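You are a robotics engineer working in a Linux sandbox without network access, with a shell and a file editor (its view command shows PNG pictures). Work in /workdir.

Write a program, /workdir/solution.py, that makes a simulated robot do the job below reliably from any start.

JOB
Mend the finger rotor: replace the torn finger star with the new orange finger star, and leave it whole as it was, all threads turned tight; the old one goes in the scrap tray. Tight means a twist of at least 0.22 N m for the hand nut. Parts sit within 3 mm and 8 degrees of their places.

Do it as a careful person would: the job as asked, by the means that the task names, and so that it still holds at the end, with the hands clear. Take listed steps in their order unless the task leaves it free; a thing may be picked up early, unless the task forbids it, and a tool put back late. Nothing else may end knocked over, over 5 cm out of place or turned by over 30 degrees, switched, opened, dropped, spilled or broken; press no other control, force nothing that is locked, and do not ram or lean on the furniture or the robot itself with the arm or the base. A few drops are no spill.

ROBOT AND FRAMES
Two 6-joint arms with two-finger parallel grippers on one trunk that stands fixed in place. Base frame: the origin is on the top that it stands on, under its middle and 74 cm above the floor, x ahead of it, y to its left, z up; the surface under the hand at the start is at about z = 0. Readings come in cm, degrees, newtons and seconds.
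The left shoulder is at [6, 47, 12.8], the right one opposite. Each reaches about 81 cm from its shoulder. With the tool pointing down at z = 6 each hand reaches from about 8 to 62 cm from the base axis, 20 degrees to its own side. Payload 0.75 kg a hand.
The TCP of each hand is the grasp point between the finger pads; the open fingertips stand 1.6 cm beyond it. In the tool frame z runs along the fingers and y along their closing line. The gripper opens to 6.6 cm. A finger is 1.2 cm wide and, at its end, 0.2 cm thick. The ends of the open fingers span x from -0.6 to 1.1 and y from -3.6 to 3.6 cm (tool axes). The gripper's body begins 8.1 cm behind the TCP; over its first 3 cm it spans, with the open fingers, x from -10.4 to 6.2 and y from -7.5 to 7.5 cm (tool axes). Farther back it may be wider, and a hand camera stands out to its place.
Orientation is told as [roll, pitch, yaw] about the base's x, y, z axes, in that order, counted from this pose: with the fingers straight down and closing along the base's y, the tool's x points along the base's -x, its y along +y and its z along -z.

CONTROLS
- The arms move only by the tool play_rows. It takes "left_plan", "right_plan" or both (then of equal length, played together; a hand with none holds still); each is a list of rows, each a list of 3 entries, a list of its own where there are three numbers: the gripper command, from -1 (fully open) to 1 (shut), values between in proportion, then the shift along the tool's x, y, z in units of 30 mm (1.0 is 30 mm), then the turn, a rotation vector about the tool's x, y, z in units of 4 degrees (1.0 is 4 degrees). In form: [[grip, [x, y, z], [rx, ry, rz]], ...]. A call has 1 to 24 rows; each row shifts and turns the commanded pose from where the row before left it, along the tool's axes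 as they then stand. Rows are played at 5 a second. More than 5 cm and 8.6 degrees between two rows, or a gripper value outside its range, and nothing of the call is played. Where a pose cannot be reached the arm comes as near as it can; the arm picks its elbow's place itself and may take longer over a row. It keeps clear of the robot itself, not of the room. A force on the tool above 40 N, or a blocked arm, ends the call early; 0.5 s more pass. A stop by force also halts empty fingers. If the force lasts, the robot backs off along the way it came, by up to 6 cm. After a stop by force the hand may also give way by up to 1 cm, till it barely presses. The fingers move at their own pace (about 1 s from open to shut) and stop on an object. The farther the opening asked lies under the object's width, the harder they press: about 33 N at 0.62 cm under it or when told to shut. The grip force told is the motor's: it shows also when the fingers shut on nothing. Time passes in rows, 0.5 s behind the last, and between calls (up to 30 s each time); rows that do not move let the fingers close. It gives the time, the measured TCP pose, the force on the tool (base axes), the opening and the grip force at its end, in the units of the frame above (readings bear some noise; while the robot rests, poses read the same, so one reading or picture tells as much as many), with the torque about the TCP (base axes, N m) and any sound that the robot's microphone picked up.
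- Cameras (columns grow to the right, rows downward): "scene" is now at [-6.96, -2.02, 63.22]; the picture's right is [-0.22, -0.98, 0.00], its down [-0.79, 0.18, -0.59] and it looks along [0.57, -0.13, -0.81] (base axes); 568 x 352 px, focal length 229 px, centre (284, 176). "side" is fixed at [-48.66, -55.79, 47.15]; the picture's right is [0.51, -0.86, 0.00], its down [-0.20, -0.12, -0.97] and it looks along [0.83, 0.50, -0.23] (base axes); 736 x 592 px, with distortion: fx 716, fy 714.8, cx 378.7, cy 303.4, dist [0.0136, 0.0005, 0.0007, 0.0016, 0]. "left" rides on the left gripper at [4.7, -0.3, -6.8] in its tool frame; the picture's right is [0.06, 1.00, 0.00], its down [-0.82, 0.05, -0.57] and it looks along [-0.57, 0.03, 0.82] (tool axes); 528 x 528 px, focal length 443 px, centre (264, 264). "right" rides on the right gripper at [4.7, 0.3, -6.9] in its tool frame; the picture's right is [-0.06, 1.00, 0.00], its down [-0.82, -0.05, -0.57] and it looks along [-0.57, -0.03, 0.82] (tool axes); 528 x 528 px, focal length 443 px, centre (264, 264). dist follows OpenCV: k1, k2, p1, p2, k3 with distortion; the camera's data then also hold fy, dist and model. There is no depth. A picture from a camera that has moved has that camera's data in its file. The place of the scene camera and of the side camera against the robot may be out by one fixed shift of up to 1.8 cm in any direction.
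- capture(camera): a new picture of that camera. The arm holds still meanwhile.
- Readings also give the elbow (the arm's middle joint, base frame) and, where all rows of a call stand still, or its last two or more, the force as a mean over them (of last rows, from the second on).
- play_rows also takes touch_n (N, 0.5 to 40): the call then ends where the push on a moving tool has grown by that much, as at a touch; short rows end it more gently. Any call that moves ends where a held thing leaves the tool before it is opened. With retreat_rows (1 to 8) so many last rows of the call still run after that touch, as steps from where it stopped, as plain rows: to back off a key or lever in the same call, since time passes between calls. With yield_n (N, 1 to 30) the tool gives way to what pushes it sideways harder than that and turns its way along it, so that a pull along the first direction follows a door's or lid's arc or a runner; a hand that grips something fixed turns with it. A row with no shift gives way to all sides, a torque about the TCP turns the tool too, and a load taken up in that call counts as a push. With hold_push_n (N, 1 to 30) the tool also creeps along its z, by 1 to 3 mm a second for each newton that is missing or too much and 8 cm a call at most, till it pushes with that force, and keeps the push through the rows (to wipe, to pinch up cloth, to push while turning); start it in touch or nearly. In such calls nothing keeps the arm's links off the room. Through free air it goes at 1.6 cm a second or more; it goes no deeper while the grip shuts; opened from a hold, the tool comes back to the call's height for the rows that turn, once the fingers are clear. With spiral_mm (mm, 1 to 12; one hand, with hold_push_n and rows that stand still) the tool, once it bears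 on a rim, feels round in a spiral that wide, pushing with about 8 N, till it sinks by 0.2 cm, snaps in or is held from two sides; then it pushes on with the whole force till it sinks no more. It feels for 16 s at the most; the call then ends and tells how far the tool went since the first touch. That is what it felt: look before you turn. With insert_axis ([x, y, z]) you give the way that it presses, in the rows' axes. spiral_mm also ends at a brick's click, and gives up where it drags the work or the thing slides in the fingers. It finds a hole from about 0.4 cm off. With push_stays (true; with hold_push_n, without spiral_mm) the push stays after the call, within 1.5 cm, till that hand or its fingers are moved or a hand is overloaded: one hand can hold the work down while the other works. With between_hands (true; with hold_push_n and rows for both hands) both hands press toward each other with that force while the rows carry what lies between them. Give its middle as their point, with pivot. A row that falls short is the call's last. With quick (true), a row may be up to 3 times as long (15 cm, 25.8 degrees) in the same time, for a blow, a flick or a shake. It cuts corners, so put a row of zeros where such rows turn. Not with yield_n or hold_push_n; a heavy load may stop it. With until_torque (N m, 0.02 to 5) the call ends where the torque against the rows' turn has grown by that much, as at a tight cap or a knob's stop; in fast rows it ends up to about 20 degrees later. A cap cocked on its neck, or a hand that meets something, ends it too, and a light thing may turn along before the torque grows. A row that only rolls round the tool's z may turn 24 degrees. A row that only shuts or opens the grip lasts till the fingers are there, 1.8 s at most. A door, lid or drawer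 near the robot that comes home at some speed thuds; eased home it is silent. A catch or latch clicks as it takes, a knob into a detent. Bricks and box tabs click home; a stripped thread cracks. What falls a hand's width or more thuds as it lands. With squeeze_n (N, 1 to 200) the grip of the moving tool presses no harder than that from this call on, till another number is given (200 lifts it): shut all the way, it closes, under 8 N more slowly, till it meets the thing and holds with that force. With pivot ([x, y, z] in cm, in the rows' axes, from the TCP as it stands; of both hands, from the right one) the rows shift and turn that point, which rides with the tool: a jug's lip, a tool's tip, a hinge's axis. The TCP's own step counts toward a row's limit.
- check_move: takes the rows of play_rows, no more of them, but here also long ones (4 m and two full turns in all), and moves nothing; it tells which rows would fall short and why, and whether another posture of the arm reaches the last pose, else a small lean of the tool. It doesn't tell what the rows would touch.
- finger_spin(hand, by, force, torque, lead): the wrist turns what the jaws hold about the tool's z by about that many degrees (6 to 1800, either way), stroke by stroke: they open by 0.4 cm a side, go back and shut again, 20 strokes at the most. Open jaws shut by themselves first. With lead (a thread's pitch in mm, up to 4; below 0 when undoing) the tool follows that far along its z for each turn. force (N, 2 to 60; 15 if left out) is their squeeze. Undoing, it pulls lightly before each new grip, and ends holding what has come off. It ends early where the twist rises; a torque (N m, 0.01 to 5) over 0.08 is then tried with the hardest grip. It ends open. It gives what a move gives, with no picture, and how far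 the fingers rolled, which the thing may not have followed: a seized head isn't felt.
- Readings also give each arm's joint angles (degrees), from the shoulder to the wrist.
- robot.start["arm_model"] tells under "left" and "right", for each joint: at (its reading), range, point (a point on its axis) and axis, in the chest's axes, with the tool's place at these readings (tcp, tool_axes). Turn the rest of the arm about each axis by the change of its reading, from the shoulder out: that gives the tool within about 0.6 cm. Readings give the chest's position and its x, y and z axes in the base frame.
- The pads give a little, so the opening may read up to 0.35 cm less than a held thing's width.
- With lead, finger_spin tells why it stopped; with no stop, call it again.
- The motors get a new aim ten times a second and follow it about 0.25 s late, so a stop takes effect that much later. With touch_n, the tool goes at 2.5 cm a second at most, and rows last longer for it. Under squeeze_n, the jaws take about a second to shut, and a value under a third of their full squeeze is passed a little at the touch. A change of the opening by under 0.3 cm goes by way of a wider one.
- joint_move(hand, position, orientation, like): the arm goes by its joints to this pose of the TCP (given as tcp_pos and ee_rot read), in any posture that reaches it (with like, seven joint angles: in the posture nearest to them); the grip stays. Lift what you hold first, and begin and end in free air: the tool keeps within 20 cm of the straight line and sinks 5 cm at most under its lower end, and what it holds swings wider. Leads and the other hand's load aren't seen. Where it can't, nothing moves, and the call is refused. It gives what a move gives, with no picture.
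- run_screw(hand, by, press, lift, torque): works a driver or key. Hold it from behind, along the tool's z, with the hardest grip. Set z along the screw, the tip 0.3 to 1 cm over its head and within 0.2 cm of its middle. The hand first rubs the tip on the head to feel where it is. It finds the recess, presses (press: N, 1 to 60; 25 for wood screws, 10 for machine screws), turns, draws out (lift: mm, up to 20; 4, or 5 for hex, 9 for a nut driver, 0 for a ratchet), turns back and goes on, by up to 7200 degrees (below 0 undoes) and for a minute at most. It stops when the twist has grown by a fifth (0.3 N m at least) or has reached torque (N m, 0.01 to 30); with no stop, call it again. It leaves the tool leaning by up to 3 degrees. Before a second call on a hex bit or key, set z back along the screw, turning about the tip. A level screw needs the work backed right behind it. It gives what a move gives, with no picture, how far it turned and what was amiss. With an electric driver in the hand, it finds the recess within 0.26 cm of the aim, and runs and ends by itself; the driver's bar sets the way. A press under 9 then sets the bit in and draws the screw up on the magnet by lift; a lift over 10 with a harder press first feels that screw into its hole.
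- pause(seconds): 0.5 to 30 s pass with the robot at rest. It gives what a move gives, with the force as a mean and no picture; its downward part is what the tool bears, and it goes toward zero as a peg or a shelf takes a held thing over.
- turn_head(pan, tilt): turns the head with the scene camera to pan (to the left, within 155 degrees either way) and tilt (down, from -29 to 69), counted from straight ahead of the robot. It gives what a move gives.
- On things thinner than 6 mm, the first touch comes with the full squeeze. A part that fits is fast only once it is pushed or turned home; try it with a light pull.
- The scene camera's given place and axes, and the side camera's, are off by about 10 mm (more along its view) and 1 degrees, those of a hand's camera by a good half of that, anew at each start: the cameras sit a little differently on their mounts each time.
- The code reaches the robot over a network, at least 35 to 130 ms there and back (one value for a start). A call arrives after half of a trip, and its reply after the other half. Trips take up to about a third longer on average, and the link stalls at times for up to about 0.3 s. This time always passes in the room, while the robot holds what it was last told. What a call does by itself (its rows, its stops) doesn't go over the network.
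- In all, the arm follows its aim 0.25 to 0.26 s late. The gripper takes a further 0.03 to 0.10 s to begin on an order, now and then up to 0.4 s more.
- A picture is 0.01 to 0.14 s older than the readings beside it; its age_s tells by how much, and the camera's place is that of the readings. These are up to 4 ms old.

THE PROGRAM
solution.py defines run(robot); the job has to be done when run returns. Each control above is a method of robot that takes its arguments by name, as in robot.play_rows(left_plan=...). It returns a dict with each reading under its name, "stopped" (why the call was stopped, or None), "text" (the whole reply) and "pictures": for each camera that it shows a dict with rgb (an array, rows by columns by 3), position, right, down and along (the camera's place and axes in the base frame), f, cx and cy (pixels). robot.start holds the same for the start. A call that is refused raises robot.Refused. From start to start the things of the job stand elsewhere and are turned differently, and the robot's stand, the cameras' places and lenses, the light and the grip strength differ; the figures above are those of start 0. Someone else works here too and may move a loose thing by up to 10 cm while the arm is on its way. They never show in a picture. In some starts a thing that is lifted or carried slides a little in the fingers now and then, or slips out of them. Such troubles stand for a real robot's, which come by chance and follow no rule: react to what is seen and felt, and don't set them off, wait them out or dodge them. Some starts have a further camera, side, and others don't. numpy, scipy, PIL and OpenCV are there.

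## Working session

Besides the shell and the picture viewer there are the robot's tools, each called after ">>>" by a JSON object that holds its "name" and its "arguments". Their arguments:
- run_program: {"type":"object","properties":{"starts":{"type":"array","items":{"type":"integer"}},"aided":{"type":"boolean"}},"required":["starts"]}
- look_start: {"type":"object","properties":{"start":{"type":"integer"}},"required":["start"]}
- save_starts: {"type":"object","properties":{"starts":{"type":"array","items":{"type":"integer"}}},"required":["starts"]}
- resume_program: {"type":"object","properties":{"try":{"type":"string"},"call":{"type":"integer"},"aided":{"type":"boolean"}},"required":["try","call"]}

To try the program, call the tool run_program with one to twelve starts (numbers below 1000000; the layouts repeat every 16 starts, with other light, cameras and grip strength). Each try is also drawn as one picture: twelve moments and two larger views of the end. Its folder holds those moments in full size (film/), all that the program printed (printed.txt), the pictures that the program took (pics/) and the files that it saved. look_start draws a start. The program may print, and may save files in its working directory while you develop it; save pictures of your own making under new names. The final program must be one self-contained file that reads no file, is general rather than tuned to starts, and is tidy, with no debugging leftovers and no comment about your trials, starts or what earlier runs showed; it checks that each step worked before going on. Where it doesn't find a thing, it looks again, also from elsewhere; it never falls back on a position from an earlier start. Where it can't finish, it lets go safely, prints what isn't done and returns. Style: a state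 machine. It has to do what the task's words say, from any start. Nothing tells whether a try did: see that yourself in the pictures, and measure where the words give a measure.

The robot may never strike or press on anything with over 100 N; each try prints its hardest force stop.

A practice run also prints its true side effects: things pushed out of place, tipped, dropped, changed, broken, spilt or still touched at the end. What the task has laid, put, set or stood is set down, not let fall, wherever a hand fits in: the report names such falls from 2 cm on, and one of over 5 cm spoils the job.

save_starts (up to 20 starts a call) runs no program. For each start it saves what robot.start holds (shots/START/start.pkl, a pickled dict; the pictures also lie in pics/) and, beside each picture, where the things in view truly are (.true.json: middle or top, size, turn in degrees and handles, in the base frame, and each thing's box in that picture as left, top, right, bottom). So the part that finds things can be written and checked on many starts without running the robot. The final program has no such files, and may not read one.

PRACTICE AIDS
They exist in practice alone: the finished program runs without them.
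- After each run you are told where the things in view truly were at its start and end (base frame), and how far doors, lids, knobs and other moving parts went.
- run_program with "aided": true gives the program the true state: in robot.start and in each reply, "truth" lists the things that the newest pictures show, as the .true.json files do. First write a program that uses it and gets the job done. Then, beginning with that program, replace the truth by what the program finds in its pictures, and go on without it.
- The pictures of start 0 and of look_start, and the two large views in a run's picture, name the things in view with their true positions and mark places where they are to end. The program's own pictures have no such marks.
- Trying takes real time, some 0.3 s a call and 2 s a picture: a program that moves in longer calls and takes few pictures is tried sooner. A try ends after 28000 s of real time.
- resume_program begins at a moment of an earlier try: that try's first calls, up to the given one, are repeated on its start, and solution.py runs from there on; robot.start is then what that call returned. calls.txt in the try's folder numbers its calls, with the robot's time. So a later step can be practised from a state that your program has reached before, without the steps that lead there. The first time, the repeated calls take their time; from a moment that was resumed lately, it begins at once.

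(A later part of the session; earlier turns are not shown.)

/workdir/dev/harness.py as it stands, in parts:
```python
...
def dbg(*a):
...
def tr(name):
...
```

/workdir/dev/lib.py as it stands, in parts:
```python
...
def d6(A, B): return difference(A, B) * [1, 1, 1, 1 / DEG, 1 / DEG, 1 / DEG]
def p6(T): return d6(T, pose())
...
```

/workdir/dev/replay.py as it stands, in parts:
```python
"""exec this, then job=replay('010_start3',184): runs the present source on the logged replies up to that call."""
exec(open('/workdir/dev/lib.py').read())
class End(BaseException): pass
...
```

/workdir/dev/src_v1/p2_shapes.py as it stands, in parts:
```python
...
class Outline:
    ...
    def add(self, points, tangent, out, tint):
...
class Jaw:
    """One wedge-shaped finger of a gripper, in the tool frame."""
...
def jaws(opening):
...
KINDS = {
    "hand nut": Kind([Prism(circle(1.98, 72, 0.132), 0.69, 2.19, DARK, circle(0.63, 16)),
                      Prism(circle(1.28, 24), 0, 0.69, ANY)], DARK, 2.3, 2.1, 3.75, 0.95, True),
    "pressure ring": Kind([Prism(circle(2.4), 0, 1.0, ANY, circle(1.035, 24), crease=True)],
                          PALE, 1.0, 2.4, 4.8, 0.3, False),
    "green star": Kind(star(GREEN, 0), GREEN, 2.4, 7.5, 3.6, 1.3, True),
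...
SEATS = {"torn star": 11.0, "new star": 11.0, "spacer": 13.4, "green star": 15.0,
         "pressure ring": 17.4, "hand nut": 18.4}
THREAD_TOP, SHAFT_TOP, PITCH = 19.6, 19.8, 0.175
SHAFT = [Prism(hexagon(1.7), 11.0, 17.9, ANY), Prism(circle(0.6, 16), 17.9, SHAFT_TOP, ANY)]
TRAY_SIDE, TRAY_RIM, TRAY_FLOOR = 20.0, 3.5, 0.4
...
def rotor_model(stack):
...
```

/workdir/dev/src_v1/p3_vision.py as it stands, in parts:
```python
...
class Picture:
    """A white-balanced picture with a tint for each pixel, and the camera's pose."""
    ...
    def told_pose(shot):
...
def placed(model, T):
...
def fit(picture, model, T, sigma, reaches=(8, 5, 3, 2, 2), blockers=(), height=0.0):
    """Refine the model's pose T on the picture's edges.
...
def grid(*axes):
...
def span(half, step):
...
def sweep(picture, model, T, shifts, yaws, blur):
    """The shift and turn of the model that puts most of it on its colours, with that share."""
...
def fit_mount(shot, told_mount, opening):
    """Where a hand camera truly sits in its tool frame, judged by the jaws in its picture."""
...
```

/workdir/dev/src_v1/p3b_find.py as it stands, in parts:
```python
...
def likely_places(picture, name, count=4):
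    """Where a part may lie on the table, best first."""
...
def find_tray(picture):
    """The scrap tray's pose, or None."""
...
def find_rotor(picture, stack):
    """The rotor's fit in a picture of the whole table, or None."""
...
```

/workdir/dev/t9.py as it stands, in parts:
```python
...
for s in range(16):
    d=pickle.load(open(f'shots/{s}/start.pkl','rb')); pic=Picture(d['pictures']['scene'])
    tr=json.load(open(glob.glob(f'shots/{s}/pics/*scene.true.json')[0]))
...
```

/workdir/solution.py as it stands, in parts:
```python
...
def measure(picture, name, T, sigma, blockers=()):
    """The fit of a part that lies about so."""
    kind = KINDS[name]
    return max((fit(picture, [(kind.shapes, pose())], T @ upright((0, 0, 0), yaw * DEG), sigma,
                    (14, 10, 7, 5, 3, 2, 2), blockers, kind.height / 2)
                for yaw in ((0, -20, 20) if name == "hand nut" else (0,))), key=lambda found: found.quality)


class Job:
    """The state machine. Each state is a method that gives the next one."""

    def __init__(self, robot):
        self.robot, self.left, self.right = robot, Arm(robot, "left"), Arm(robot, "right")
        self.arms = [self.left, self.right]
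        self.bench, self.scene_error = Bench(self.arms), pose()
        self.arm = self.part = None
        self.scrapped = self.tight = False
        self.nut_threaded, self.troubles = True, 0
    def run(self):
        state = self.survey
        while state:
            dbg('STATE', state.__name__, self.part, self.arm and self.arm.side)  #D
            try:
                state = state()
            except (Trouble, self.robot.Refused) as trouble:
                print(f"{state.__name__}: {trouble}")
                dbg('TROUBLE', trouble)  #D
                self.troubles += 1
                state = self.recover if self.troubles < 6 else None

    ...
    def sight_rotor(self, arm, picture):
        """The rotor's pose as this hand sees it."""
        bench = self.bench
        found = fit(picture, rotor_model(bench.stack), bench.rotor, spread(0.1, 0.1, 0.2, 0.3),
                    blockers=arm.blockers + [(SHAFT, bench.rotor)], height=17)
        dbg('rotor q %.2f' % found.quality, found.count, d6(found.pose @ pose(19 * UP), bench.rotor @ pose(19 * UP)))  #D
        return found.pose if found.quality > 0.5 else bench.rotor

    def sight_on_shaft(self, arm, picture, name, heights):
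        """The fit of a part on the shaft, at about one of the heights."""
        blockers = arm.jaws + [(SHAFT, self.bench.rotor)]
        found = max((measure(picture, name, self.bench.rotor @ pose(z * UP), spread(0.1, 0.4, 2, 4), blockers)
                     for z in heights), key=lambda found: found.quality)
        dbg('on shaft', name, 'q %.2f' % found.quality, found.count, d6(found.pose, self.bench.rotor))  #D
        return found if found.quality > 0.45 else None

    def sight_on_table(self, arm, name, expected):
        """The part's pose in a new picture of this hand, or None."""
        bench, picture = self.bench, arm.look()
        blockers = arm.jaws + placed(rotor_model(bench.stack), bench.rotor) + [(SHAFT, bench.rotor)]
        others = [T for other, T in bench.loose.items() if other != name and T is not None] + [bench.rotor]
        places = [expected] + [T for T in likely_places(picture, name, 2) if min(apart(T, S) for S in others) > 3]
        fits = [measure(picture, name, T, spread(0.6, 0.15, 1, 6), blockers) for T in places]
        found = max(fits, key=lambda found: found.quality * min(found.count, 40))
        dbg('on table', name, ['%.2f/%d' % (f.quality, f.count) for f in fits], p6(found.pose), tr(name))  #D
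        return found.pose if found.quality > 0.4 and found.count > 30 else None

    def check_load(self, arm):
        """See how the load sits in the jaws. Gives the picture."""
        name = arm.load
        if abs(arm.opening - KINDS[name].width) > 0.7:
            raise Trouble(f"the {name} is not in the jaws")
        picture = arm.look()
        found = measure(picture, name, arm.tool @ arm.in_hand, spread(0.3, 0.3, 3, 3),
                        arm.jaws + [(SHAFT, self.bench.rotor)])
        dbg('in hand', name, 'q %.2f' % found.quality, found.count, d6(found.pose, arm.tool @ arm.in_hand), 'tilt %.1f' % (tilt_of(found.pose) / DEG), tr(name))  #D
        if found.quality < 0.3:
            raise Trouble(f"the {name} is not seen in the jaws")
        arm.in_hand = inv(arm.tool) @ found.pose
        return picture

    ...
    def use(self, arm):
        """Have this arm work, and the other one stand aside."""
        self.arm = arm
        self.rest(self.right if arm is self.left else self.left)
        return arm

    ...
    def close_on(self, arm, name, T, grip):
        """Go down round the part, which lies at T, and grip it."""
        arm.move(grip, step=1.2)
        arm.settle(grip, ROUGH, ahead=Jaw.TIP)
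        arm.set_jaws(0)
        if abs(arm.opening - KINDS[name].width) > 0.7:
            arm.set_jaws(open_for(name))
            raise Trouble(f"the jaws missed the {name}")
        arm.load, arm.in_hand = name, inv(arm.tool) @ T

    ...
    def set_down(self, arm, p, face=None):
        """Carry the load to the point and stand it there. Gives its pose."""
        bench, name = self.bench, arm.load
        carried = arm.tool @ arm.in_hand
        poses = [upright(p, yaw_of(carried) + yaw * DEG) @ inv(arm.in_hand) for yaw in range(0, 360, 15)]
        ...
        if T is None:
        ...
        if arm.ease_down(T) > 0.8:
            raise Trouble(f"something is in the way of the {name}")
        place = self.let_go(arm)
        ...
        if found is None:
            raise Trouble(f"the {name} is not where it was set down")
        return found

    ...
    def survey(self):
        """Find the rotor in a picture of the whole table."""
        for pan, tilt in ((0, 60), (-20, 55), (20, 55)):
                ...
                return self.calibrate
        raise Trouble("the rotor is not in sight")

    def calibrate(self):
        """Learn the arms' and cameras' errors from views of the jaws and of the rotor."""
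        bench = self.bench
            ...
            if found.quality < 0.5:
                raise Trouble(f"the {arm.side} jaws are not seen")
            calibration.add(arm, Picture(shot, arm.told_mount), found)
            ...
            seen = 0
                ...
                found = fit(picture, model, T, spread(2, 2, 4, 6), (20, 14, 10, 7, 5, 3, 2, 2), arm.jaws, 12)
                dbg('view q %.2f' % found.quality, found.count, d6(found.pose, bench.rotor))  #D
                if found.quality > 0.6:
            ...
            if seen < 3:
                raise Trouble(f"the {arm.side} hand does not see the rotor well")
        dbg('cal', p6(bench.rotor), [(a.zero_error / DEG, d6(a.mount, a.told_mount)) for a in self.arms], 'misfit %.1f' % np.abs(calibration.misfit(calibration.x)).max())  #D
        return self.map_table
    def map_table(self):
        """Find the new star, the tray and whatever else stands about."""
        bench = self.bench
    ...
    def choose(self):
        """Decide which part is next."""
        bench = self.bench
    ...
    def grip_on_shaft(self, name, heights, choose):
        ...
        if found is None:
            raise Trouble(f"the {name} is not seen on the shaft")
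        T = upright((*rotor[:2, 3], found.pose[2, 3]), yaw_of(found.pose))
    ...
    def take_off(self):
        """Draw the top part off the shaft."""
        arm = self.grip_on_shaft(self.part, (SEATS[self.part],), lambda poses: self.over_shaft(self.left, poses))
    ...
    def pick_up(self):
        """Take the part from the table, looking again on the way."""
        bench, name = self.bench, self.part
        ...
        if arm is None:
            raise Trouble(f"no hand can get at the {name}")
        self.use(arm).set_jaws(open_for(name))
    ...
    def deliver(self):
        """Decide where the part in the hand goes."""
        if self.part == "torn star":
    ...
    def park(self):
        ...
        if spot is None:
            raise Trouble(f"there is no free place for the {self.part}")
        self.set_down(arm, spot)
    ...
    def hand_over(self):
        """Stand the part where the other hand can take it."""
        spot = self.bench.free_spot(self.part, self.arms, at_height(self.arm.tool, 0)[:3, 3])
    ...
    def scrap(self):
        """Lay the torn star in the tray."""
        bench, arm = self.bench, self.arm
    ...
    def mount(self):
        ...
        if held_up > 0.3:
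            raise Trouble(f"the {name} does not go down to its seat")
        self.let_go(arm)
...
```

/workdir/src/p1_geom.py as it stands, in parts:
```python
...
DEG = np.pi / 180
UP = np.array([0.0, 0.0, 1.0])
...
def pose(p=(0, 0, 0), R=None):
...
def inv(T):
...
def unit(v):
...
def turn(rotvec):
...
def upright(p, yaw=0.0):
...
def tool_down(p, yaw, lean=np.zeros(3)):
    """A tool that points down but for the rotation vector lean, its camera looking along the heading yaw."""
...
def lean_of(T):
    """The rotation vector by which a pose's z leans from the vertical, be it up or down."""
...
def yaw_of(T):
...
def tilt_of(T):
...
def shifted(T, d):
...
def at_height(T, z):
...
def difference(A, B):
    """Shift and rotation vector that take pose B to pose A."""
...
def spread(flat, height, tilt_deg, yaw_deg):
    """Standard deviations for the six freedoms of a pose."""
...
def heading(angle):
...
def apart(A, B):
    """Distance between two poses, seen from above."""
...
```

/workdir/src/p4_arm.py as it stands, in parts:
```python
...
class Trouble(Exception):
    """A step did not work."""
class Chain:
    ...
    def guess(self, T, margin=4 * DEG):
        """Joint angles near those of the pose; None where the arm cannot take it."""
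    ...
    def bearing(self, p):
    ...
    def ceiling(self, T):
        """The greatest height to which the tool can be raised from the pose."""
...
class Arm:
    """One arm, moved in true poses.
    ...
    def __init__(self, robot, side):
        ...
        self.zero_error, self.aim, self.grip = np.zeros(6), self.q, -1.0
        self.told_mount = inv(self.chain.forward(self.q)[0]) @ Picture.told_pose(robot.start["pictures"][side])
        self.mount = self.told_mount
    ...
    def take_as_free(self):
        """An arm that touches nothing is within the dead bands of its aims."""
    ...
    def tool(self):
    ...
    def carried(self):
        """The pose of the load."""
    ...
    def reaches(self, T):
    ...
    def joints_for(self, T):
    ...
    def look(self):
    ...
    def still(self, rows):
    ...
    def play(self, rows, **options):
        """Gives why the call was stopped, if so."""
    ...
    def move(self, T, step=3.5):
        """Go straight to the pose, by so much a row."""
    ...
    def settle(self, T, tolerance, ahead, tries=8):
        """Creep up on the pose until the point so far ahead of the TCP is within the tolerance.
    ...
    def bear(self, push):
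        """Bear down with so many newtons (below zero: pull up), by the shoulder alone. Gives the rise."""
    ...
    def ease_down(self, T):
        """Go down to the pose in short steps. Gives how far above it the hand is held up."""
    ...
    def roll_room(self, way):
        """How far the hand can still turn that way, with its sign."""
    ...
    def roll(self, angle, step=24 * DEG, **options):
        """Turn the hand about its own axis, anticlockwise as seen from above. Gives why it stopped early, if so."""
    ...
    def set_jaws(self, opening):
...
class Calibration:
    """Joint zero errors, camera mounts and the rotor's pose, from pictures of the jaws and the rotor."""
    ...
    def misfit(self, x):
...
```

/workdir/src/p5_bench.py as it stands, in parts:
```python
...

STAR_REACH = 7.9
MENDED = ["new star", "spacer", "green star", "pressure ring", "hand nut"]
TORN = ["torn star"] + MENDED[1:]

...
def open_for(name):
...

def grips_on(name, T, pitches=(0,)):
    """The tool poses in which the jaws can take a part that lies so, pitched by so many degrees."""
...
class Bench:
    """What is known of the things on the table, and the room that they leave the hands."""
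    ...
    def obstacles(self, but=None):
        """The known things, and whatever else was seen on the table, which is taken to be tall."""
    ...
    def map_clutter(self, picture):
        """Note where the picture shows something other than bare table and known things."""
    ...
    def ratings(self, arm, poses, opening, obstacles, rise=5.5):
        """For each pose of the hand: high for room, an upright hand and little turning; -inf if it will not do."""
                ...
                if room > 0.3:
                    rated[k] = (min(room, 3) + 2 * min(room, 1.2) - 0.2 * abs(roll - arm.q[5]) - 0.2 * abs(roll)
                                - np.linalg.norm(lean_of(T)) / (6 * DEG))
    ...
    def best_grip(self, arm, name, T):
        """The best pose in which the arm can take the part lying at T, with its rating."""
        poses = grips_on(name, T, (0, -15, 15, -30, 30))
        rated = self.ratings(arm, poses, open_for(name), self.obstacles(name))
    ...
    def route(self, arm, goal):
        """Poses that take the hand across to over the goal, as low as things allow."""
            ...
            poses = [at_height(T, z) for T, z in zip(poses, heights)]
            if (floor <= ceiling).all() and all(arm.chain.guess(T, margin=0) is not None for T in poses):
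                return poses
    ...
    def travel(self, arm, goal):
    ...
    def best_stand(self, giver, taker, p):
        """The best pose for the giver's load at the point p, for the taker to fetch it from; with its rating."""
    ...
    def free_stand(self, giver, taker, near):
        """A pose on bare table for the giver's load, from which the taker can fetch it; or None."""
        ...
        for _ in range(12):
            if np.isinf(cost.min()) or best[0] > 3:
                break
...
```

```bash
cd /workdir; sed -i 's/^THREAD_TOP, SHAFT_TOP, PITCH = 19.6,/THREAD_TOP, SHAFT_TOP, PITCH = 19.5,/' src/p2_shapes.py; cat > src/p6_job.py <<'E'


# ---------------------------------------------------------------------- job

ROUGH, FINE = spread(0.15, 0.2, 1.0, 1.5), spread(0.07, 0.25, 0.6, 1.0)
NUT = "hand nut"
TIGHTENING, ENOUGH_TIGHTENING = 0.45, 0.33  # N m as read, which includes the wrist's own friction


def measure(picture, name, T, sigma, blockers=()):
    """The fit of a part that lies about so."""
    kind = KINDS[name]
    return max((fit(picture, [(kind.shapes, pose())], T @ upright((0, 0, 0), yaw * DEG), sigma,
                    (14, 10, 7, 5, 3, 2, 2), blockers, kind.height / 2)
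                for yaw in ((0, -20, 20) if name == NUT else (0,))), key=lambda found: found.quality)


def nearest(poses, T):
    """Of the poses the one that is turned least against T."""
    return min(poses, key=lambda S: np.linalg.norm(difference(S, T)[3:]))


class Job:
    """The state machine. Each state is a method that gives the next one."""

    def __init__(self, robot):
        self.robot, self.left, self.right = robot, Arm(robot, "left"), Arm(robot, "right")
        self.arms = [self.left, self.right]
        self.bench, self.scene_error = Bench(self.arms), pose()
        self.arm = self.part = None
        self.last_seen = {}
        self.top_height = SEATS[NUT]  # of the underside of the top part on the shaft
        self.scrapped = self.tight = self.regrasp = False
        self.troubles = 0

    def run(self):
        state = self.survey
        while state:
            dbg('STATE', state.__name__, self.part, self.arm and self.arm.side)  #D
            try:
                state = state()
            except (Trouble, self.robot.Refused) as trouble:
                print(f"{state.__name__}: {trouble}")
                dbg('TROUBLE', trouble)  #D
                for arm in self.arms: arm.look(); dbg(tr(self.part))  #D
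                self.overview(); dbg(tr(self.part))  #D
                self.troubles += 1
                state = self.recover if self.troubles < 6 else None

    # ---- seeing

    def overview(self):
        shot = self.robot.capture(camera="scene")["pictures"]["scene"]
        return Picture(shot, self.scene_error @ Picture.told_pose(shot))

    def sight_rotor(self, arm, picture):
        """The rotor's pose as this hand sees it."""
        bench = self.bench
        found = fit(picture, rotor_model(bench.stack), bench.rotor, spread(0.1, 0.1, 0.2, 0.3),
                    blockers=arm.blockers + [(SHAFT, bench.rotor)], height=17)
        dbg('rotor q %.2f' % found.quality, found.count, d6(found.pose @ pose(19 * UP), bench.rotor @ pose(19 * UP)))  #D
        return found.pose if found.quality > 0.5 else bench.rotor

    def sight_on_shaft(self, arm, picture, name, heights):
        """The pose of a part on the shaft, at about one of the heights; or None."""
        blockers = arm.jaws + [(SHAFT, self.bench.rotor)]
        found = max((measure(picture, name, self.bench.rotor @ pose(z * UP), spread(0.1, 0.4, 2, 4), blockers)
                     for z in heights), key=lambda found: found.quality)
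        dbg('on shaft', name, 'q %.2f' % found.quality, found.count, d6(found.pose, self.bench.rotor))  #D
        return found.pose if found.quality > 0.45 else None

    def sight_on_table(self, arm, name, expected):
        """The part's pose in a new picture of this hand, or None."""
        bench, picture = self.bench, arm.look()
        blockers = arm.jaws + placed(rotor_model(bench.stack) + [(SHAFT, pose())], bench.rotor)
        others = [T for other, T in bench.loose.items() if other != name and T is not None] + [bench.rotor]
        places = [expected] + [T for T in likely_places(picture, name, 2) if min(apart(T, S) for S in others) > 3]
        fits = [measure(picture, name, T, spread(0.6, 0.15, 1, 6), blockers) for T in places]
        found = max(fits, key=lambda found: found.quality * min(found.count, 40))
        dbg('on table', name, ['%.2f/%d' % (f.quality, f.count) for f in fits], p6(found.pose), tr(name))  #D
        self.last_seen[name] = expected
        bench.loose[name] = found.pose if found.quality > 0.5 and found.count > 30 else None
        return bench.loose[name]

    def check_load(self, arm):
        """See how the load sits in the jaws. Gives the picture."""
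        name = arm.load
        if not holds(arm, name):
            raise Trouble(f"the {name} is not in the jaws")
        picture = arm.look()
        found = measure(picture, name, arm.carried, spread(0.3, 0.3, 3, 3), arm.jaws + [(SHAFT, self.bench.rotor)])
        dbg('in hand', name, 'q %.2f' % found.quality, found.count, d6(found.pose, arm.carried), 'tilt %.1f' % (tilt_of(found.pose) / DEG), tr(name))  #D
        if found.quality > 0.45:
            arm.in_hand = inv(arm.tool) @ found.pose
        return picture

    # ---- handling

    def rest(self, arm):
        T = tool_down((*(arm.chain.shoulder[:2] + (24, 0)), 28), 0)
        if apart(arm.tool, T) > 2:
            self.bench.travel(arm, T)

    def use(self, arm):
        """Have this arm work, and the other one stand aside."""
        self.arm = arm
        self.rest(self.right if arm is self.left else self.left)
        return arm

    def over_shaft(self, poses, way=0):
        """Of the left hand's poses the one that needs the least turning, or leaves most room to turn that way."""
        arm = self.left
        rolls = [(arm.chain.guess(T, margin=10 * DEG), T) for T in poses if arm.reaches(T)]
        rolls = [(q[5], T) for q, T in rolls if q is not None]
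        if not rolls:
            raise Trouble("the left arm does not reach over the shaft")
        return min(rolls, key=lambda roll: way * roll[0] if way else abs(roll[0] - arm.q[5] / 2))[1]

    def close_on(self, arm, name, T):
        """Shut the jaws on the part, which lies at T."""
        arm.set_jaws(0)
        if not holds(arm, name):
            arm.set_jaws(open_for(name))
            raise Trouble(f"the jaws missed the {name}")
        arm.load, arm.in_hand = name, inv(arm.tool) @ T

    def let_go(self, arm):
        """Open the jaws. Gives the pose of what they held."""
        name, T = arm.load, arm.carried
        arm.set_jaws(open_for(name))
        arm.load = None
        return T

    def grip_on_shaft(self, way=0):
        """Look at the top part on the shaft, and grip it with the left hand."""
        arm, bench, name = self.use(self.left), self.bench, self.bench.stack[-1]
        kind = KINDS[name]
        arm.set_jaws(open_for(name))
        bench.travel(arm, self.over_shaft([at_height(T, SHAFT_TOP + 4.7) for T in grips_on(name, bench.rotor)], way))
        picture = arm.look()
        rotor, T = self.sight_rotor(arm, picture), self.sight_on_shaft(arm, picture, name, [self.top_height])
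        if T is None:
            raise Trouble(f"the {name} is not seen on the shaft")
        T = upright((*rotor[:2, 3], T[2, 3]), yaw_of(T))
        grip = tool_down(T[:3, 3] + (kind.pinch + Jaw.TIP) * UP, yaw_of(arm.tool))
        if kind.radius > 7:
            grip = nearest(grips_on(name, T), grip)
        arm.move(grip, step=1.2)
        arm.settle(grip, ROUGH, Jaw.TIP)
        self.close_on(arm, name, T)
        return arm

    def lift_off_shaft(self, arm):
        stack = self.bench.stack
        stack.pop()
        self.top_height = SEATS[stack[-1]] if stack else None
        arm.move(shifted(arm.tool, (SHAFT_TOP + 1.5 - arm.carried[2, 3]) * UP), step=0.9)
        self.check_load(arm)

    def offer_to_shaft(self, arm, way=0):
        """Bring the load in line just over the shaft. Gives the hand's pose that would put it at height zero."""
        bench, name = self.bench, arm.load
        above = pose((SHAFT_TOP + 1.5) * UP)
        T = self.over_shaft([bench.rotor @ above @ upright((0, 0, 0), yaw * DEG) @ inv(arm.in_hand)
                             for yaw in range(0, 360, 60)], way)
        turned = inv(bench.rotor @ above) @ T @ arm.in_hand
        bench.travel(arm, T)
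        rotor = self.sight_rotor(arm, self.check_load(arm))
        T = rotor @ turned @ inv(arm.in_hand)
        near = shifted(T, (SHAFT_TOP + 0.5) * UP)
        arm.move(near, step=0.6)
        arm.settle(near, FINE, Jaw.TIP + KINDS[name].pinch + 0.5)
        dbg('offered', d6(arm.carried, rotor))  #D
        return T

    def set_down(self, arm, stand):
        """Carry the load over and stand it in that pose."""
        bench, name = self.bench, arm.load
        bench.travel(arm, shifted(stand @ inv(arm.in_hand), 4.2 * UP))
        self.check_load(arm)
        T = stand @ inv(arm.in_hand)
        arm.move(shifted(T, 0.5 * UP), step=1.0)
        if arm.ease_down(T) > 0.8:
            raise Trouble(f"something is in the way of the {name}")
        self.last_seen[name] = bench.loose[name] = self.let_go(arm)
        self.regrasp = False
        arm.move(shifted(T, 5.5 * UP), step=2)
        if self.sight_on_table(arm, name, bench.loose[name]) is None:
            raise Trouble(f"the {name} is not where it was set down")

    def turn_nut(self, arm, angle, step=24 * DEG, **options):
        """Turn the nut on its thread, anticlockwise if positive. Gives whether its torque stopped the turn."""
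        start = arm.q[5]
        stopped = arm.roll(angle, step, **options)
        if stopped and "torque" not in stopped:
            raise Trouble(f"turning the {NUT} was {stopped}")
        self.top_height = np.clip(self.top_height + (arm.q[5] - start) / (2 * np.pi) * PITCH, SEATS[NUT], THREAD_TOP)
        return bool(stopped)

    def regrip_nut(self, arm, way):
        """Open, turn the hand back by whole lobes of the nut and grip again, to go on turning that way."""
        nut = upright((*self.bench.rotor[:2, 3], self.top_height), yaw_of(self.let_go(arm)))
        arm.roll(-way * (abs(arm.roll_room(-way)) // (60 * DEG)) * 60 * DEG)
        arm.take_as_free()
        arm.settle(tool_down(nut[:3, 3] + (KINDS[NUT].pinch + Jaw.TIP) * UP, yaw_of(arm.tool)), ROUGH, Jaw.TIP, tries=5)
        self.close_on(arm, NUT, nut)

    def wind_up(self, arm):
        """Turn on against the nut's seat in small steps. Gives the greatest torque read."""
        if abs(arm.roll_room(-1)) < 30 * DEG:
            self.regrip_nut(arm, -1)
        most = 0.0
        for _ in range(14):
            arm.roll(-1.5 * DEG)
            arm.play(arm.still(3))
            most = max(most, arm.torque[2])
            if most >= TIGHTENING or not holds(arm, NUT):
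                break
        return most

    # ---- states

    def survey(self):
        """Find the rotor in a picture of the whole table."""
        for pan, tilt in ((0, 60), (-20, 55), (20, 55)):
            self.robot.turn_head(pan=pan, tilt=tilt)
            found = find_rotor(self.overview(), self.bench.stack)
            if found:
                self.bench.rotor = upright((*found.pose[:2, 3], 0), yaw_of(found.pose))
                self.robot.turn_head(pan=0, tilt=60)
                return self.calibrate
        raise Trouble("the rotor is not in sight")

    def calibrate(self):
        """Learn the arms' and cameras' errors from views of the jaws and of the rotor."""
        bench = self.bench
        calibration, model = Calibration(self.arms, bench.rotor), rotor_model(bench.stack)
        # distance from the rotor, height, and heading against the arm's own
        tours = ((self.right, ((16, 25, 0), (22, 11, 10), (11, 24.5, -45), (11, 24.5, 50))),
                 (self.left, ((16, 25, 0), (22, 11, -20), (7, 25, -80), (5, 24.5, 95), (6, 25, 7))))
        for arm, tour in tours:
            shot = self.robot.start["pictures"][arm.side]
            found = fit_mount(shot, arm.told_mount, self.robot.start[arm.side + "_width"])
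            if found.quality < 0.5:
                raise Trouble(f"the {arm.side} jaws are not seen")
            calibration.add(arm, Picture(shot, arm.told_mount), found)
            self.use(arm)
            seen = 0
            for distance, height, aside in tour:
                yaw = arm.chain.bearing(bench.rotor[:3, 3]) + aside * DEG
                T = tool_down(bench.rotor[:3, 3] - distance * heading(yaw) + height * UP, yaw)
                if np.isinf(bench.ratings(arm, [T], arm.opening, bench.obstacles(), 0)[0]) or (height < 22 and not seen):
                    continue
                bench.travel(arm, T)
                picture, T = arm.look(), bench.rotor
                if not seen:
                    T = sweep(picture, model, T, grid(span(6, 0.5), span(6, 0.5), span(2, 2)), span(12, 4) * DEG, 3)[1]
                found = fit(picture, model, T, spread(2, 2, 4, 6), (20, 14, 10, 7, 5, 3, 2, 2), arm.jaws, 12)
                dbg('view q %.2f' % found.quality, found.count, d6(found.pose, bench.rotor))  #D
                if found.quality > 0.6:
                    calibration.add(arm, picture, found, 12)
                    bench.rotor, seen = calibration.rotor, seen + 1
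            if seen < 3:
                raise Trouble(f"the {arm.side} hand does not see the rotor well")
        dbg('cal', p6(bench.rotor), [(a.zero_error / DEG).round(1).tolist() for a in self.arms], 'misfit %.1f' % np.abs(calibration.misfit(calibration.x)).max())  #D
        return self.map_table

    def map_table(self):
        """Find the new star, the tray and whatever else stands about."""
        bench = self.bench
        for arm in self.arms:
            self.rest(arm)
        picture = self.overview()
        rough = find_rotor(picture, bench.stack)
        if rough is None:
            raise Trouble("the rotor is not in sight")
        found = fit(picture, rotor_model(bench.stack), upright(rough.pose[:3, 3], yaw_of(bench.rotor)),
                    spread(1.5, 1.5, 1, 1), (3, 2, 2), height=8)
        correction = bench.rotor @ inv(found.pose)
        self.scene_error, picture.camera = correction @ self.scene_error, correction @ picture.camera
        bench.tray = find_tray(picture)
        bench.loose["new star"] = next((T for T in likely_places(picture, "new star") if apart(T, bench.rotor) > 10), None)
        bench.map_clutter(picture)
        dbg('map', p6(bench.tray), p6(bench.loose['new star']), tr('new star'))  #D
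        return self.choose

    def choose(self):
        """Decide which part is next."""
        bench = self.bench
        if "torn star" in bench.stack:
            self.part = bench.stack[-1]
            return self.unscrew if self.part == NUT else self.take_off
        if bench.stack and bench.stack[-1] != NUT and self.top_height > SEATS[bench.stack[-1]] + 0.25:
            self.part = bench.stack[-1]
            return self.take_off
        torn = bench.loose.get("torn star")
        if not self.scrapped and (bench.stack or torn is None or bench.best_grip(self.right, "torn star", torn)[0] > -np.inf):
            self.part = "torn star"
        elif bench.stack != MENDED:
            self.part = MENDED[len(bench.stack)]
        else:
            return self.finish if self.tight else self.tighten
        return self.search if bench.loose[self.part] is None else self.pick_up

    def unscrew(self):
        """Turn the nut stroke by stroke till a light pull takes it off."""
        arm = self.grip_on_shaft(way=1)
        self.tight = False
        for _ in range(14):
            arm.bear(-0.5)
            self.turn_nut(arm, arm.roll_room(1))
            if self.top_height > THREAD_TOP - 0.35 and arm.bear(-3) > 0.25:
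                self.lift_off_shaft(arm)
                return self.deliver
            self.regrip_nut(arm, 1)
        raise Trouble(f"the {NUT} does not come off")

    def take_off(self):
        """Draw the top part off the shaft."""
        self.lift_off_shaft(self.grip_on_shaft())
        return self.deliver

    def pick_up(self):
        """Take the part from the table, looking again on the way."""
        bench, name = self.bench, self.part
        T = bench.loose[name]
        wanted = self.right if name == "torn star" else self.left
        rating, grip, arm = max(((*bench.best_grip(arm, name, T), arm) for arm in self.arms),
                                key=lambda option: option[0] + 8 * (option[2] is wanted))
        if np.isinf(rating):
            raise Trouble(f"no hand can get at the {name}")
        dbg('grip', arm.side, 'rated %.1f' % rating, 'lean %.0f' % (np.linalg.norm(lean_of(grip)) / DEG))  #D
        self.use(arm).set_jaws(open_for(name))
        bench.travel(arm, shifted(grip, 5.5 * UP))
        for rise in (2.6, 0):
            expected, T = T, self.sight_on_table(arm, name, T)
            if T is None or apart(T, expected) > 1.5:
                return self.choose
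            grip = nearest(grips_on(name, upright(T[:3, 3], yaw_of(T)), PITCHES), grip)
            arm.move(shifted(grip, rise * UP), step=1.2)
        arm.settle(grip, ROUGH, Jaw.TIP)
        self.close_on(arm, name, T)
        del bench.loose[name]
        lacking = STAR_REACH + KINDS[name].radius + 0.6 - apart(T, bench.rotor)
        if lacking > 0:
            arm.move(shifted(arm.tool, 0.9 * UP), step=0.5)
            arm.move(shifted(arm.tool, lacking * unit((T - bench.rotor)[:3, 3] * (1, 1, 0))), step=0.8)
        arm.move(shifted(arm.tool, 3.5 * UP), step=1.2)
        self.check_load(arm)
        return self.deliver

    def deliver(self):
        """Decide where the part in the hand goes."""
        arm = self.arm
        if self.part == "torn star":
            return self.scrap if arm is self.right else self.hand_over
        if arm is self.right:
            return self.hand_over
        if "torn star" in self.bench.stack or self.regrasp or np.linalg.norm(lean_of(arm.in_hand)) > 6 * DEG:
            return self.park
        return self.screw_on if self.part == NUT else self.mount

    def park(self):
        """Stand the part on the table, on this arm's side of the rotor."""
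        bench, arm = self.bench, self.arm
        toward = unit((arm.chain.shoulder + (24, 0, 0) - bench.rotor[:3, 3]) * (1, 1, 0))
        stand = bench.free_stand(arm, arm, bench.rotor[:3, 3] + 14 * toward)
        if stand is None:
            raise Trouble(f"there is no free place for the {self.part}")
        self.set_down(arm, stand)
        return self.choose

    def hand_over(self):
        """Stand the part where the other hand can take it."""
        arm = self.arm
        stand = self.bench.free_stand(arm, self.right if arm is self.left else self.left, at_height(arm.tool, 0)[:3, 3])
        if stand is None:
            return self.park
        self.set_down(arm, stand)
        return self.choose

    def scrap(self):
        """Lay the torn star in the tray."""
        bench, arm = self.bench, self.arm
        rating, stand = bench.best_stand(arm, None, bench.tray[:3, 3] + TRAY_FLOOR * UP)
        if np.isinf(rating):
            raise Trouble("the hand cannot get into the tray")
        self.set_down(arm, stand)
        self.scrapped = True
        return self.choose

    def mount(self):
        """Slide the part down the shaft to its seat, making sure at each step of the shaft that it goes on."""
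        bench, arm, name = self.bench, self.arm, self.part
        T, seat = self.offer_to_shaft(arm), SEATS[name]
        for height in [z for z in (19.1, 17.7, 16.9) if z > seat + 0.6] + [seat + 0.4]:
            arm.move(shifted(T, height * UP), step=0.5)
            if arm.carried[2, 3] > height + 0.5:
                raise Trouble(f"the {name} catches on the shaft")
        if arm.ease_down(shifted(T, seat * UP)) > 0.3:
            raise Trouble(f"the {name} does not go down to its seat")
        self.last_seen[name], bench.loose[name] = self.let_go(arm), None
        arm.move(at_height(T, SHAFT_TOP + 4.2), step=2)
        T = self.sight_on_shaft(arm, arm.look(), name, [seat])
        if T is None:
            raise Trouble(f"the {name} is not seen on its seat")
        del bench.loose[name]
        bench.stack.append(name)
        self.top_height = T[2, 3]
        return self.choose

    def screw_on(self):
        """Start the nut on its thread, and try it with a light pull."""
        arm = self.arm
        T = self.offer_to_shaft(arm, way=-1)
        arm.move(shifted(T, THREAD_TOP * UP), step=0.2)
        arm.bear(3)
        dbg('nut at', d6(arm.carried, self.bench.rotor))  #D
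        self.top_height = THREAD_TOP
        binds = self.turn_nut(arm, arm.roll_room(-1), 13 * DEG, until_torque=0.2)
        dbg('nut at', d6(arm.carried, self.bench.rotor))  #D
        if arm.bear(-3) > 0.25:
            raise Trouble(f"the {NUT} has not taken its thread")
        self.bench.stack.append(NUT)
        self.let_go(arm) if binds else None
        return self.unscrew if binds else self.tighten

    def tighten(self):
        """Run the nut down to its seat, slowly at the last, and turn it tight."""
        arm = self.left if self.left.load else self.grip_on_shaft(way=-1)
        for _ in range(16):
            if abs(arm.roll_room(-1)) < 60 * DEG:
                self.regrip_nut(arm, -1)
            arm.bear(0.5)
            step = 24 * DEG if self.top_height > SEATS[NUT] + 0.3 else 4 * DEG
            if self.turn_nut(arm, arm.roll_room(-1), step, until_torque=0.15):
                torque = self.wind_up(arm)
                dbg('wound up to %.2f' % torque, 'counted %.2f' % self.top_height)  #D
                if torque >= ENOUGH_TIGHTENING:
                    break
        else:
            raise Trouble(f"the {NUT} does not get tight")
        self.let_go(arm)
        arm.move(at_height(arm.tool, SHAFT_TOP + 4.7), step=1.5)
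        T = self.sight_on_shaft(arm, arm.look(), NUT, [self.top_height])
        if T is None:
            raise Trouble(f"the {NUT} is not seen on the shaft")
        self.tight = T[2, 3] < SEATS[NUT] + 0.3
        return self.choose if self.tight else self.unscrew

    def search(self):
        """Look for a part that is not where it was thought to be."""
        bench, name = self.bench, self.part
        last = self.last_seen.get(name)
        if last is not None and apart(last, bench.rotor) < 6:
            arm = self.use(self.left)
            bench.travel(arm, self.over_shaft([at_height(T, SHAFT_TOP + 4.7) for T in grips_on(name, bench.rotor)]))
            T = self.sight_on_shaft(arm, arm.look(), name, [SEATS[name], 17.9, THREAD_TOP])
            if T is not None:
                del bench.loose[name]
                bench.stack.append(name)
                self.top_height = T[2, 3]
                return self.choose
        for arm in self.arms:
            self.rest(arm)
        others = [T for T in bench.loose.values() if T is not None] + [bench.rotor]
        for T in [T for T in likely_places(self.overview(), name) if min(apart(T, S) for S in others) > 3]:
            arm = min(self.arms, key=lambda arm: np.linalg.norm(arm.chain.shoulder - T[:3, 3]))
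            yaw = arm.chain.bearing(T[:3, 3])
            view = tool_down(T[:3, 3] - 7 * heading(yaw) + 14 * UP, yaw)
            if np.isfinite(bench.ratings(arm, [view], arm.opening, bench.obstacles(), 0)[0]):
                bench.travel(self.use(arm), view)
                if self.sight_on_table(arm, name, T) is not None:
                    return self.choose
        raise Trouble(f"the {name} is not to be found")

    def recover(self):
        """Draw the hand back, and see what it still holds."""
        bench, arm = self.bench, self.arm
        if bench.tray is None:
            return None
        name = arm.load
        if name in bench.stack:
            self.let_go(arm)
        elif name and not holds(arm, name):
            self.last_seen[name], bench.loose[name] = self.let_go(arm), None
        on_shaft = apart(arm.tool, bench.rotor) < 3
        height = SHAFT_TOP + 4.7 if on_shaft else min(max(arm.tool[2, 3], 9), arm.chain.ceiling(arm.tool))
        arm.move(at_height(arm.tool, height), step=1.0)
        if not arm.load:
            return self.choose
        self.check_load(arm)
        return self.deliver

    def finish(self):
        for arm in self.arms:
            self.rest(arm)


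def run(robot):
    Job(robot).run()
E
python3 - <<'E'
p='/workdir/src/p5_bench.py'; s=open(p).read()
s=s.replace('''def grips_on(name''','''def holds(arm, name):
    """Whether the jaws are shut to about the part's width."""
    return abs(arm.opening - KINDS[name].width) < 0.7


def grips_on(name''').replace("grips_on(name, T, (0, -15, 15, -30, 30))","grips_on(name, T, PITCHES)").replace("STAR_REACH = 7.9\n","STAR_REACH = 7.9\nPITCHES = (0, -15, 15, -30, 30)\n")
open(p,'w').write(s)
E
cat > dev/t11.py <<'E'
exec(open('/workdir/dev/lib.py').read())
class R: pass
ims=[]
def put(arm,T): arm.q=arm.aim=arm.joints_for(T)
def go(b,arm,T):
    ps=b.route(arm,T); put(arm,T); return max(p[2,3] for p in ps)
for s in map(int,sys.argv[1:]):
    r=R(); r.start=d=pickle.load(open(f'shots/{s}/start.pkl','rb')); pic=Picture(d['pictures']['scene'])
    L,Rr=Arm(r,'left'),Arm(r,'right'); b=Bench([L,Rr])
    f=find_rotor(pic,TORN); rot=pose((23.5,0 if s==3 else 5,0))
    f2=fit(pic,rotor_model(TORN),shifted(rot,f.pose[:3,3]-rot[:3,3]),spread(1.5,1.5,1,1),(3,2,2),height=8)
    pic.camera=rot@inv(f2.pose)@pic.camera; b.rotor=rot; b.tray=find_tray(pic); b.loose['new star']=likely_places(pic,'new star')[0]
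    b.map_clutter(pic); out=[]; t=time.time()
    def take(arm,n,g,T): arm.load,arm.in_hand,arm.opening=n,inv(g)@T,KINDS[n].width
    def drop(arm,st): 
        go(b,arm,shifted(st@inv(arm.in_hand),4.2*UP)); b.loose[arm.load]=st; out.append((arm.load[:3],arm.side[0],st[:2,3].tolist())); arm.load=None; arm.opening=5.6
    def fetch(n,want):
        ra,g,arm=max(((*b.best_grip(a,n,b.loose[n]),a) for a in (L,Rr)),key=lambda o:o[0]+8*(o[2] is want))
        out.append(('get',n[:3],arm.side[0],round(ra,1),round(np.linalg.norm(lean_of(g))/DEG)))
        go(b,arm,shifted(g,5.5*UP)); T=b.loose.pop(n); take(arm,n,g,T)
        lack=max(0,STAR_REACH + KINDS[n].radius + 0.6 - apart(T, rot)); put(arm,shifted(g,3.5*UP+lack*unit((T-rot)[:3,3]*(1,1,0)))); return arm
    near=rot[:3,3]+14*unit((L.chain.shoulder+(24,0,0)-rot[:3,3])*(1,1,0))
    try:
      for n in TORN[::-1]:
        b.stack.pop(); T=rot@pose(21.3*UP); g=grips_on(n,T)[0]; put(L,g); take(L,n,g,T)
        st=b.free_stand(L,Rr,rot[:3,3]) if n=='torn star' else None
        drop(L,st if st is not None else b.free_stand(L,L,near))
      if st is not None:
        a=fetch('torn star',Rr); drop(a,b.best_stand(a,None,b.tray[:3,3]+.4*UP)[1])
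      a=fetch('new star',L)
      if a is Rr: drop(a,b.free_stand(Rr,L,at_height(a.tool,0)[:3,3])); a=fetch('new star',L)
      if np.linalg.norm(lean_of(a.in_hand))>.1: drop(a,b.free_stand(L,L,near)); a=fetch('new star',L)
    except Exception as e: out.append(repr(e))
    print(s,b.tray[:2,3].round(),str(out).replace('.0','').replace("'",''),'%.1f'%(time.time()-t))
E
python3 dev/t11.py 0 1 2 3 4 5 6 7 8 9 10 11 12 13 14 15
```

```text
0 [ 30. -35.] [(han, l, [26, 22]), (pre, l, [14, 21]), (gre, l, [38, 20]), (spa, l, [26, 34]), (tor, l, [12, -10]), (get, tor, r, np.float64(5), 0), (tor, r, [29.902978494246657, -35.33217024797368]), (get, new, l, np.float64(-0.7), 30), (new, l, [40, 40]), (get, new, l, np.float64(5.4), 0)] 9.9
1 [ 29. -35.] [(han, l, [26, 22]), (pre, l, [14, 21]), (gre, l, [38, 20]), (spa, l, [26, 34]), (tor, l, [41, 3]), (get, tor, r, np.float64(2.5), 15), (tor, r, [29.357403512777488, -35.15013015485414]), (get, new, l, np.float64(0.7), 15), (new, l, [38, 37]), (get, new, l, np.float64(5.4), 0)] 6.1
2 [ 30. -35.] [(han, l, [26, 22]), (pre, l, [14, 21]), (gre, l, [38, 20]), (spa, l, [26, 34]), (tor, l, [41, 3]), (get, tor, r, np.float64(2.6), 15), (tor, r, [30.38352013623456, -35.355537121827886]), (get, new, r, np.float64(-1.5), 15), (new, r, [13, -13]), (get, new, l, np.float64(2.5), 15), (new, l, [38, 38]), (get, new, l, np.float64(5.3), 0)] 7.4
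3 [ 29. -40.] [(han, l, [27, 18]), (pre, l, [15, 21]), (gre, l, [39, 20]), (spa, l, [25, 30]), (tor, l, [10, 10]), (get, tor, r, np.float64(3.6), 0), (tor, r, [28.906984363478443, -40.19962602027458]), (get, new, r, np.float64(2.9), 0), (new, r, [41, -3]), (get, new, l, np.float64(2.4), 15), (new, l, [35, 37]), (get, new, l, np.float64(5.3), 0)] 5.9
4 [ 30. -35.] [(han, l, [26, 22]), (pre, l, [14, 21]), (gre, l, [38, 20]), (spa, l, [26, 34]), (tor, l, [41, 3]), (get, tor, r, np.float64(2.5), 15), (tor, r, [29.733161809606734, -35.2957077957612]), (get, new, l, np.float64(2.4), 15), (new, l, [38, 38]), (get, new, l, np.float64(5.3), 0)] 5.2
5 [ 30. -35.] [(han, l, [26, 22]), (pre, l, [14, 21]), (gre, l, [38, 20]), (spa, l, [26, 34]), (tor, l, [41, 3]), (get, tor, r, np.float64(2.6), 15), (tor, r, [29.79475879777552, -35.38440795436129]), (get, new, l, np.float64(1.2), 15), (new, l, [38, 37]), (get, new, l, np.float64(5.3), 0)] 3.6
6 [ 29. -35.] [(han, l, [26, 22]), (pre, l, [14, 21]), (gre, l, [38, 20]), (spa, l, [26, 34]), (tor, l, [12, -10]), (get, tor, r, np.float64(5), 0), (tor, r, [28.929559595730538, -35.27191686135831]), (get, new, r, np.float64(5.2), 0), (new, r, [12, -10]), (get, new, l, np.float64(4.9), 0)] 4.0
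7 [ 30. -35.] [(han, l, [26, 22]), (pre, l, [14, 21]), (gre, l, [38, 20]), (spa, l, [26, 34]), (tor, l, [12, -10]), (get, tor, r, np.float64(5), 0), (tor, r, [29.962092817212387, -35.36246691074794]), (get, new, r, np.float64(4.9), 0), (new, r, [12, -10]), (get, new, l, np.float64(4.9), 0)] 3.6
8 [ 29. -35.] [(han, l, [26, 22]), (pre, l, [14, 21]), (gre, l, [38, 20]), (spa, l, [26, 34]), (tor, l, [41, 3]), (get, tor, r, np.float64(2.6), 15), (tor, r, [29.207094275060665, -35.25674429567458]), (get, new, l, np.float64(-1.6), 30), (new, l, [44, 37]), (get, new, l, np.float64(5.3), 0)] 10.6
9 [ 29. -35.] [(han, l, [26, 22]), (pre, l, [14, 21]), (gre, l, [38, 20]), (spa, l, [26, 34]), (tor, l, [12, -10]), (get, tor, r, np.float64(5), 0), (tor, r, [28.882054382196326, -35.3585825110779]), (get, new, l, np.float64(-0.5), 15), (new, l, [38, 37]), (get, new, l, np.float64(5.3), 0)] 4.8
10 [ 30. -35.] [(han, l, [26, 22]), (pre, l, [14, 21]), (gre, l, [38, 20]), (spa, l, [26, 34]), (tor, l, [12, -10]), (get, tor, r, np.float64(5), 0), (tor, r, [29.738151661185213, -35.36424306687385]), (get, new, l, np.float64(3.4), 0)] 3.6
11 [ 29. -35.] [(han, l, [26, 22]), (pre, l, [14, 21]), (gre, l, [38, 20]), (spa, l, [26, 34]), (tor, l, [12, -10]), (get, tor, r, np.float64(5), 0), (tor, r, [28.829719536271018, -35.3418535753836]), (get, new, r, np.float64(5.3), 0), (new, r, [12, -10]), (get, new, l, np.float64(4.9), 0)] 3.6
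12 [ 29. -35.] [(han, l, [26, 22]), (pre, l, [14, 21]), (gre, l, [38, 20]), (spa, l, [26, 34]), (tor, l, [12, -10]), (get, tor, r, np.float64(5), 0), (tor, r, [29.110954981330213, -35.33285774440871]), (get, new, l, np.float64(-1.5), 15), (new, l, [38, 37]), (get, new, l, np.float64(5.3), 0)] 5.2
13 [ 29. -35.] [(han, l, [26, 22]), (pre, l, [14, 21]), (gre, l, [38, 20]), (spa, l, [26, 34]), (tor, l, [12, -10]), (get, tor, r, np.float64(4.9), 0), (tor, r, [29.150010213906388, -35.121407758289]), (get, new, r, np.float64(5.3), 0), (new, r, [12, -10]), (get, new, l, np.float64(4.9), 0)] 3.6
14 [ 29. -35.] [(han, l, [26, 22]), (pre, l, [14, 21]), (gre, l, [38, 20]), (spa, l, [26, 34]), (tor, l, [41, 3]), (get, tor, r, np.float64(2.4), 15), (tor, r, [28.922184376361596, -35.38448084002936]), (get, new, l, np.float64(2.6), 15), (new, l, [38, 37]), (get, new, l, np.float64(5.3), 0)] 4.4
15 [ 29. -35.] [(han, l, [26, 22]), (pre, l, [14, 21]), (gre, l, [38, 20]), (spa, l, [26, 34]), (tor, l, [12, -10]), (get, tor, r, np.float64(5), 0), (tor, r, [28.94772292061429, -35.27767456420745]), (get, new, l, np.float64(1.6), 15), "Trouble(the left hand has no free way to [38.4 38.   7.1])"] 5.1
```

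```bash
cd /workdir; python3 - <<'E'
p='/workdir/src/p5_bench.py'; s=open(p).read()
s=s.replace("rated[k] = (min(room, 3) + 2 * min(room, 1.2) - 0.2","rated[k] = (min(room, 3) + 5 * min(room - 1.3, 0) - 0.2").replace("best[0] > 3:","best[0] > 0.5:")
s=s.replace("            if (floor <= ceiling).all() and all(","            VERB and print(margin,bow,turning,(floor-ceiling).round(1),[int(arm.chain.guess(T, margin=0) is None) for T in poses])  #X\n            if (floor <= ceiling).all() and all(")
open(p,'w').write(s)
E
sed -i 's/^class R: pass/class R: pass\nVERB=False/; s/      if np.linalg.norm(lean_of(a.in_hand))>.1: drop/      VERB=len(sys.argv)==2; print(p6(a.carried),a.q\/DEG) if VERB else 0\n      if np.linalg.norm(lean_of(a.in_hand))>.1: drop/; s/round(ra,1)/float(round(ra,1))/; s/st\[:2,3\].tolist/st[:2,3].round().tolist/' dev/t11.py; python3 dev/t11.py 15 | cut -c1-330 | head -40
```

```text
[37.17 -3.31  3.5  -0.   -0.   40.  ] [52.81 58.82 26.42 15.06 93.88 93.91]
15 [ 29. -35.] [(han, l, [26, 22]), (pre, l, [14, 21]), (gre, l, [38, 20]), (spa, l, [26, 34]), (tor, l, [12, -10]), (get, tor, r, 2.6, 0), (tor, r, [29, -35]), (get, new, l, -0.8, 15), "Trouble(the left hand has no free way to [38.4 38.   7.1])"] 9.6
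```

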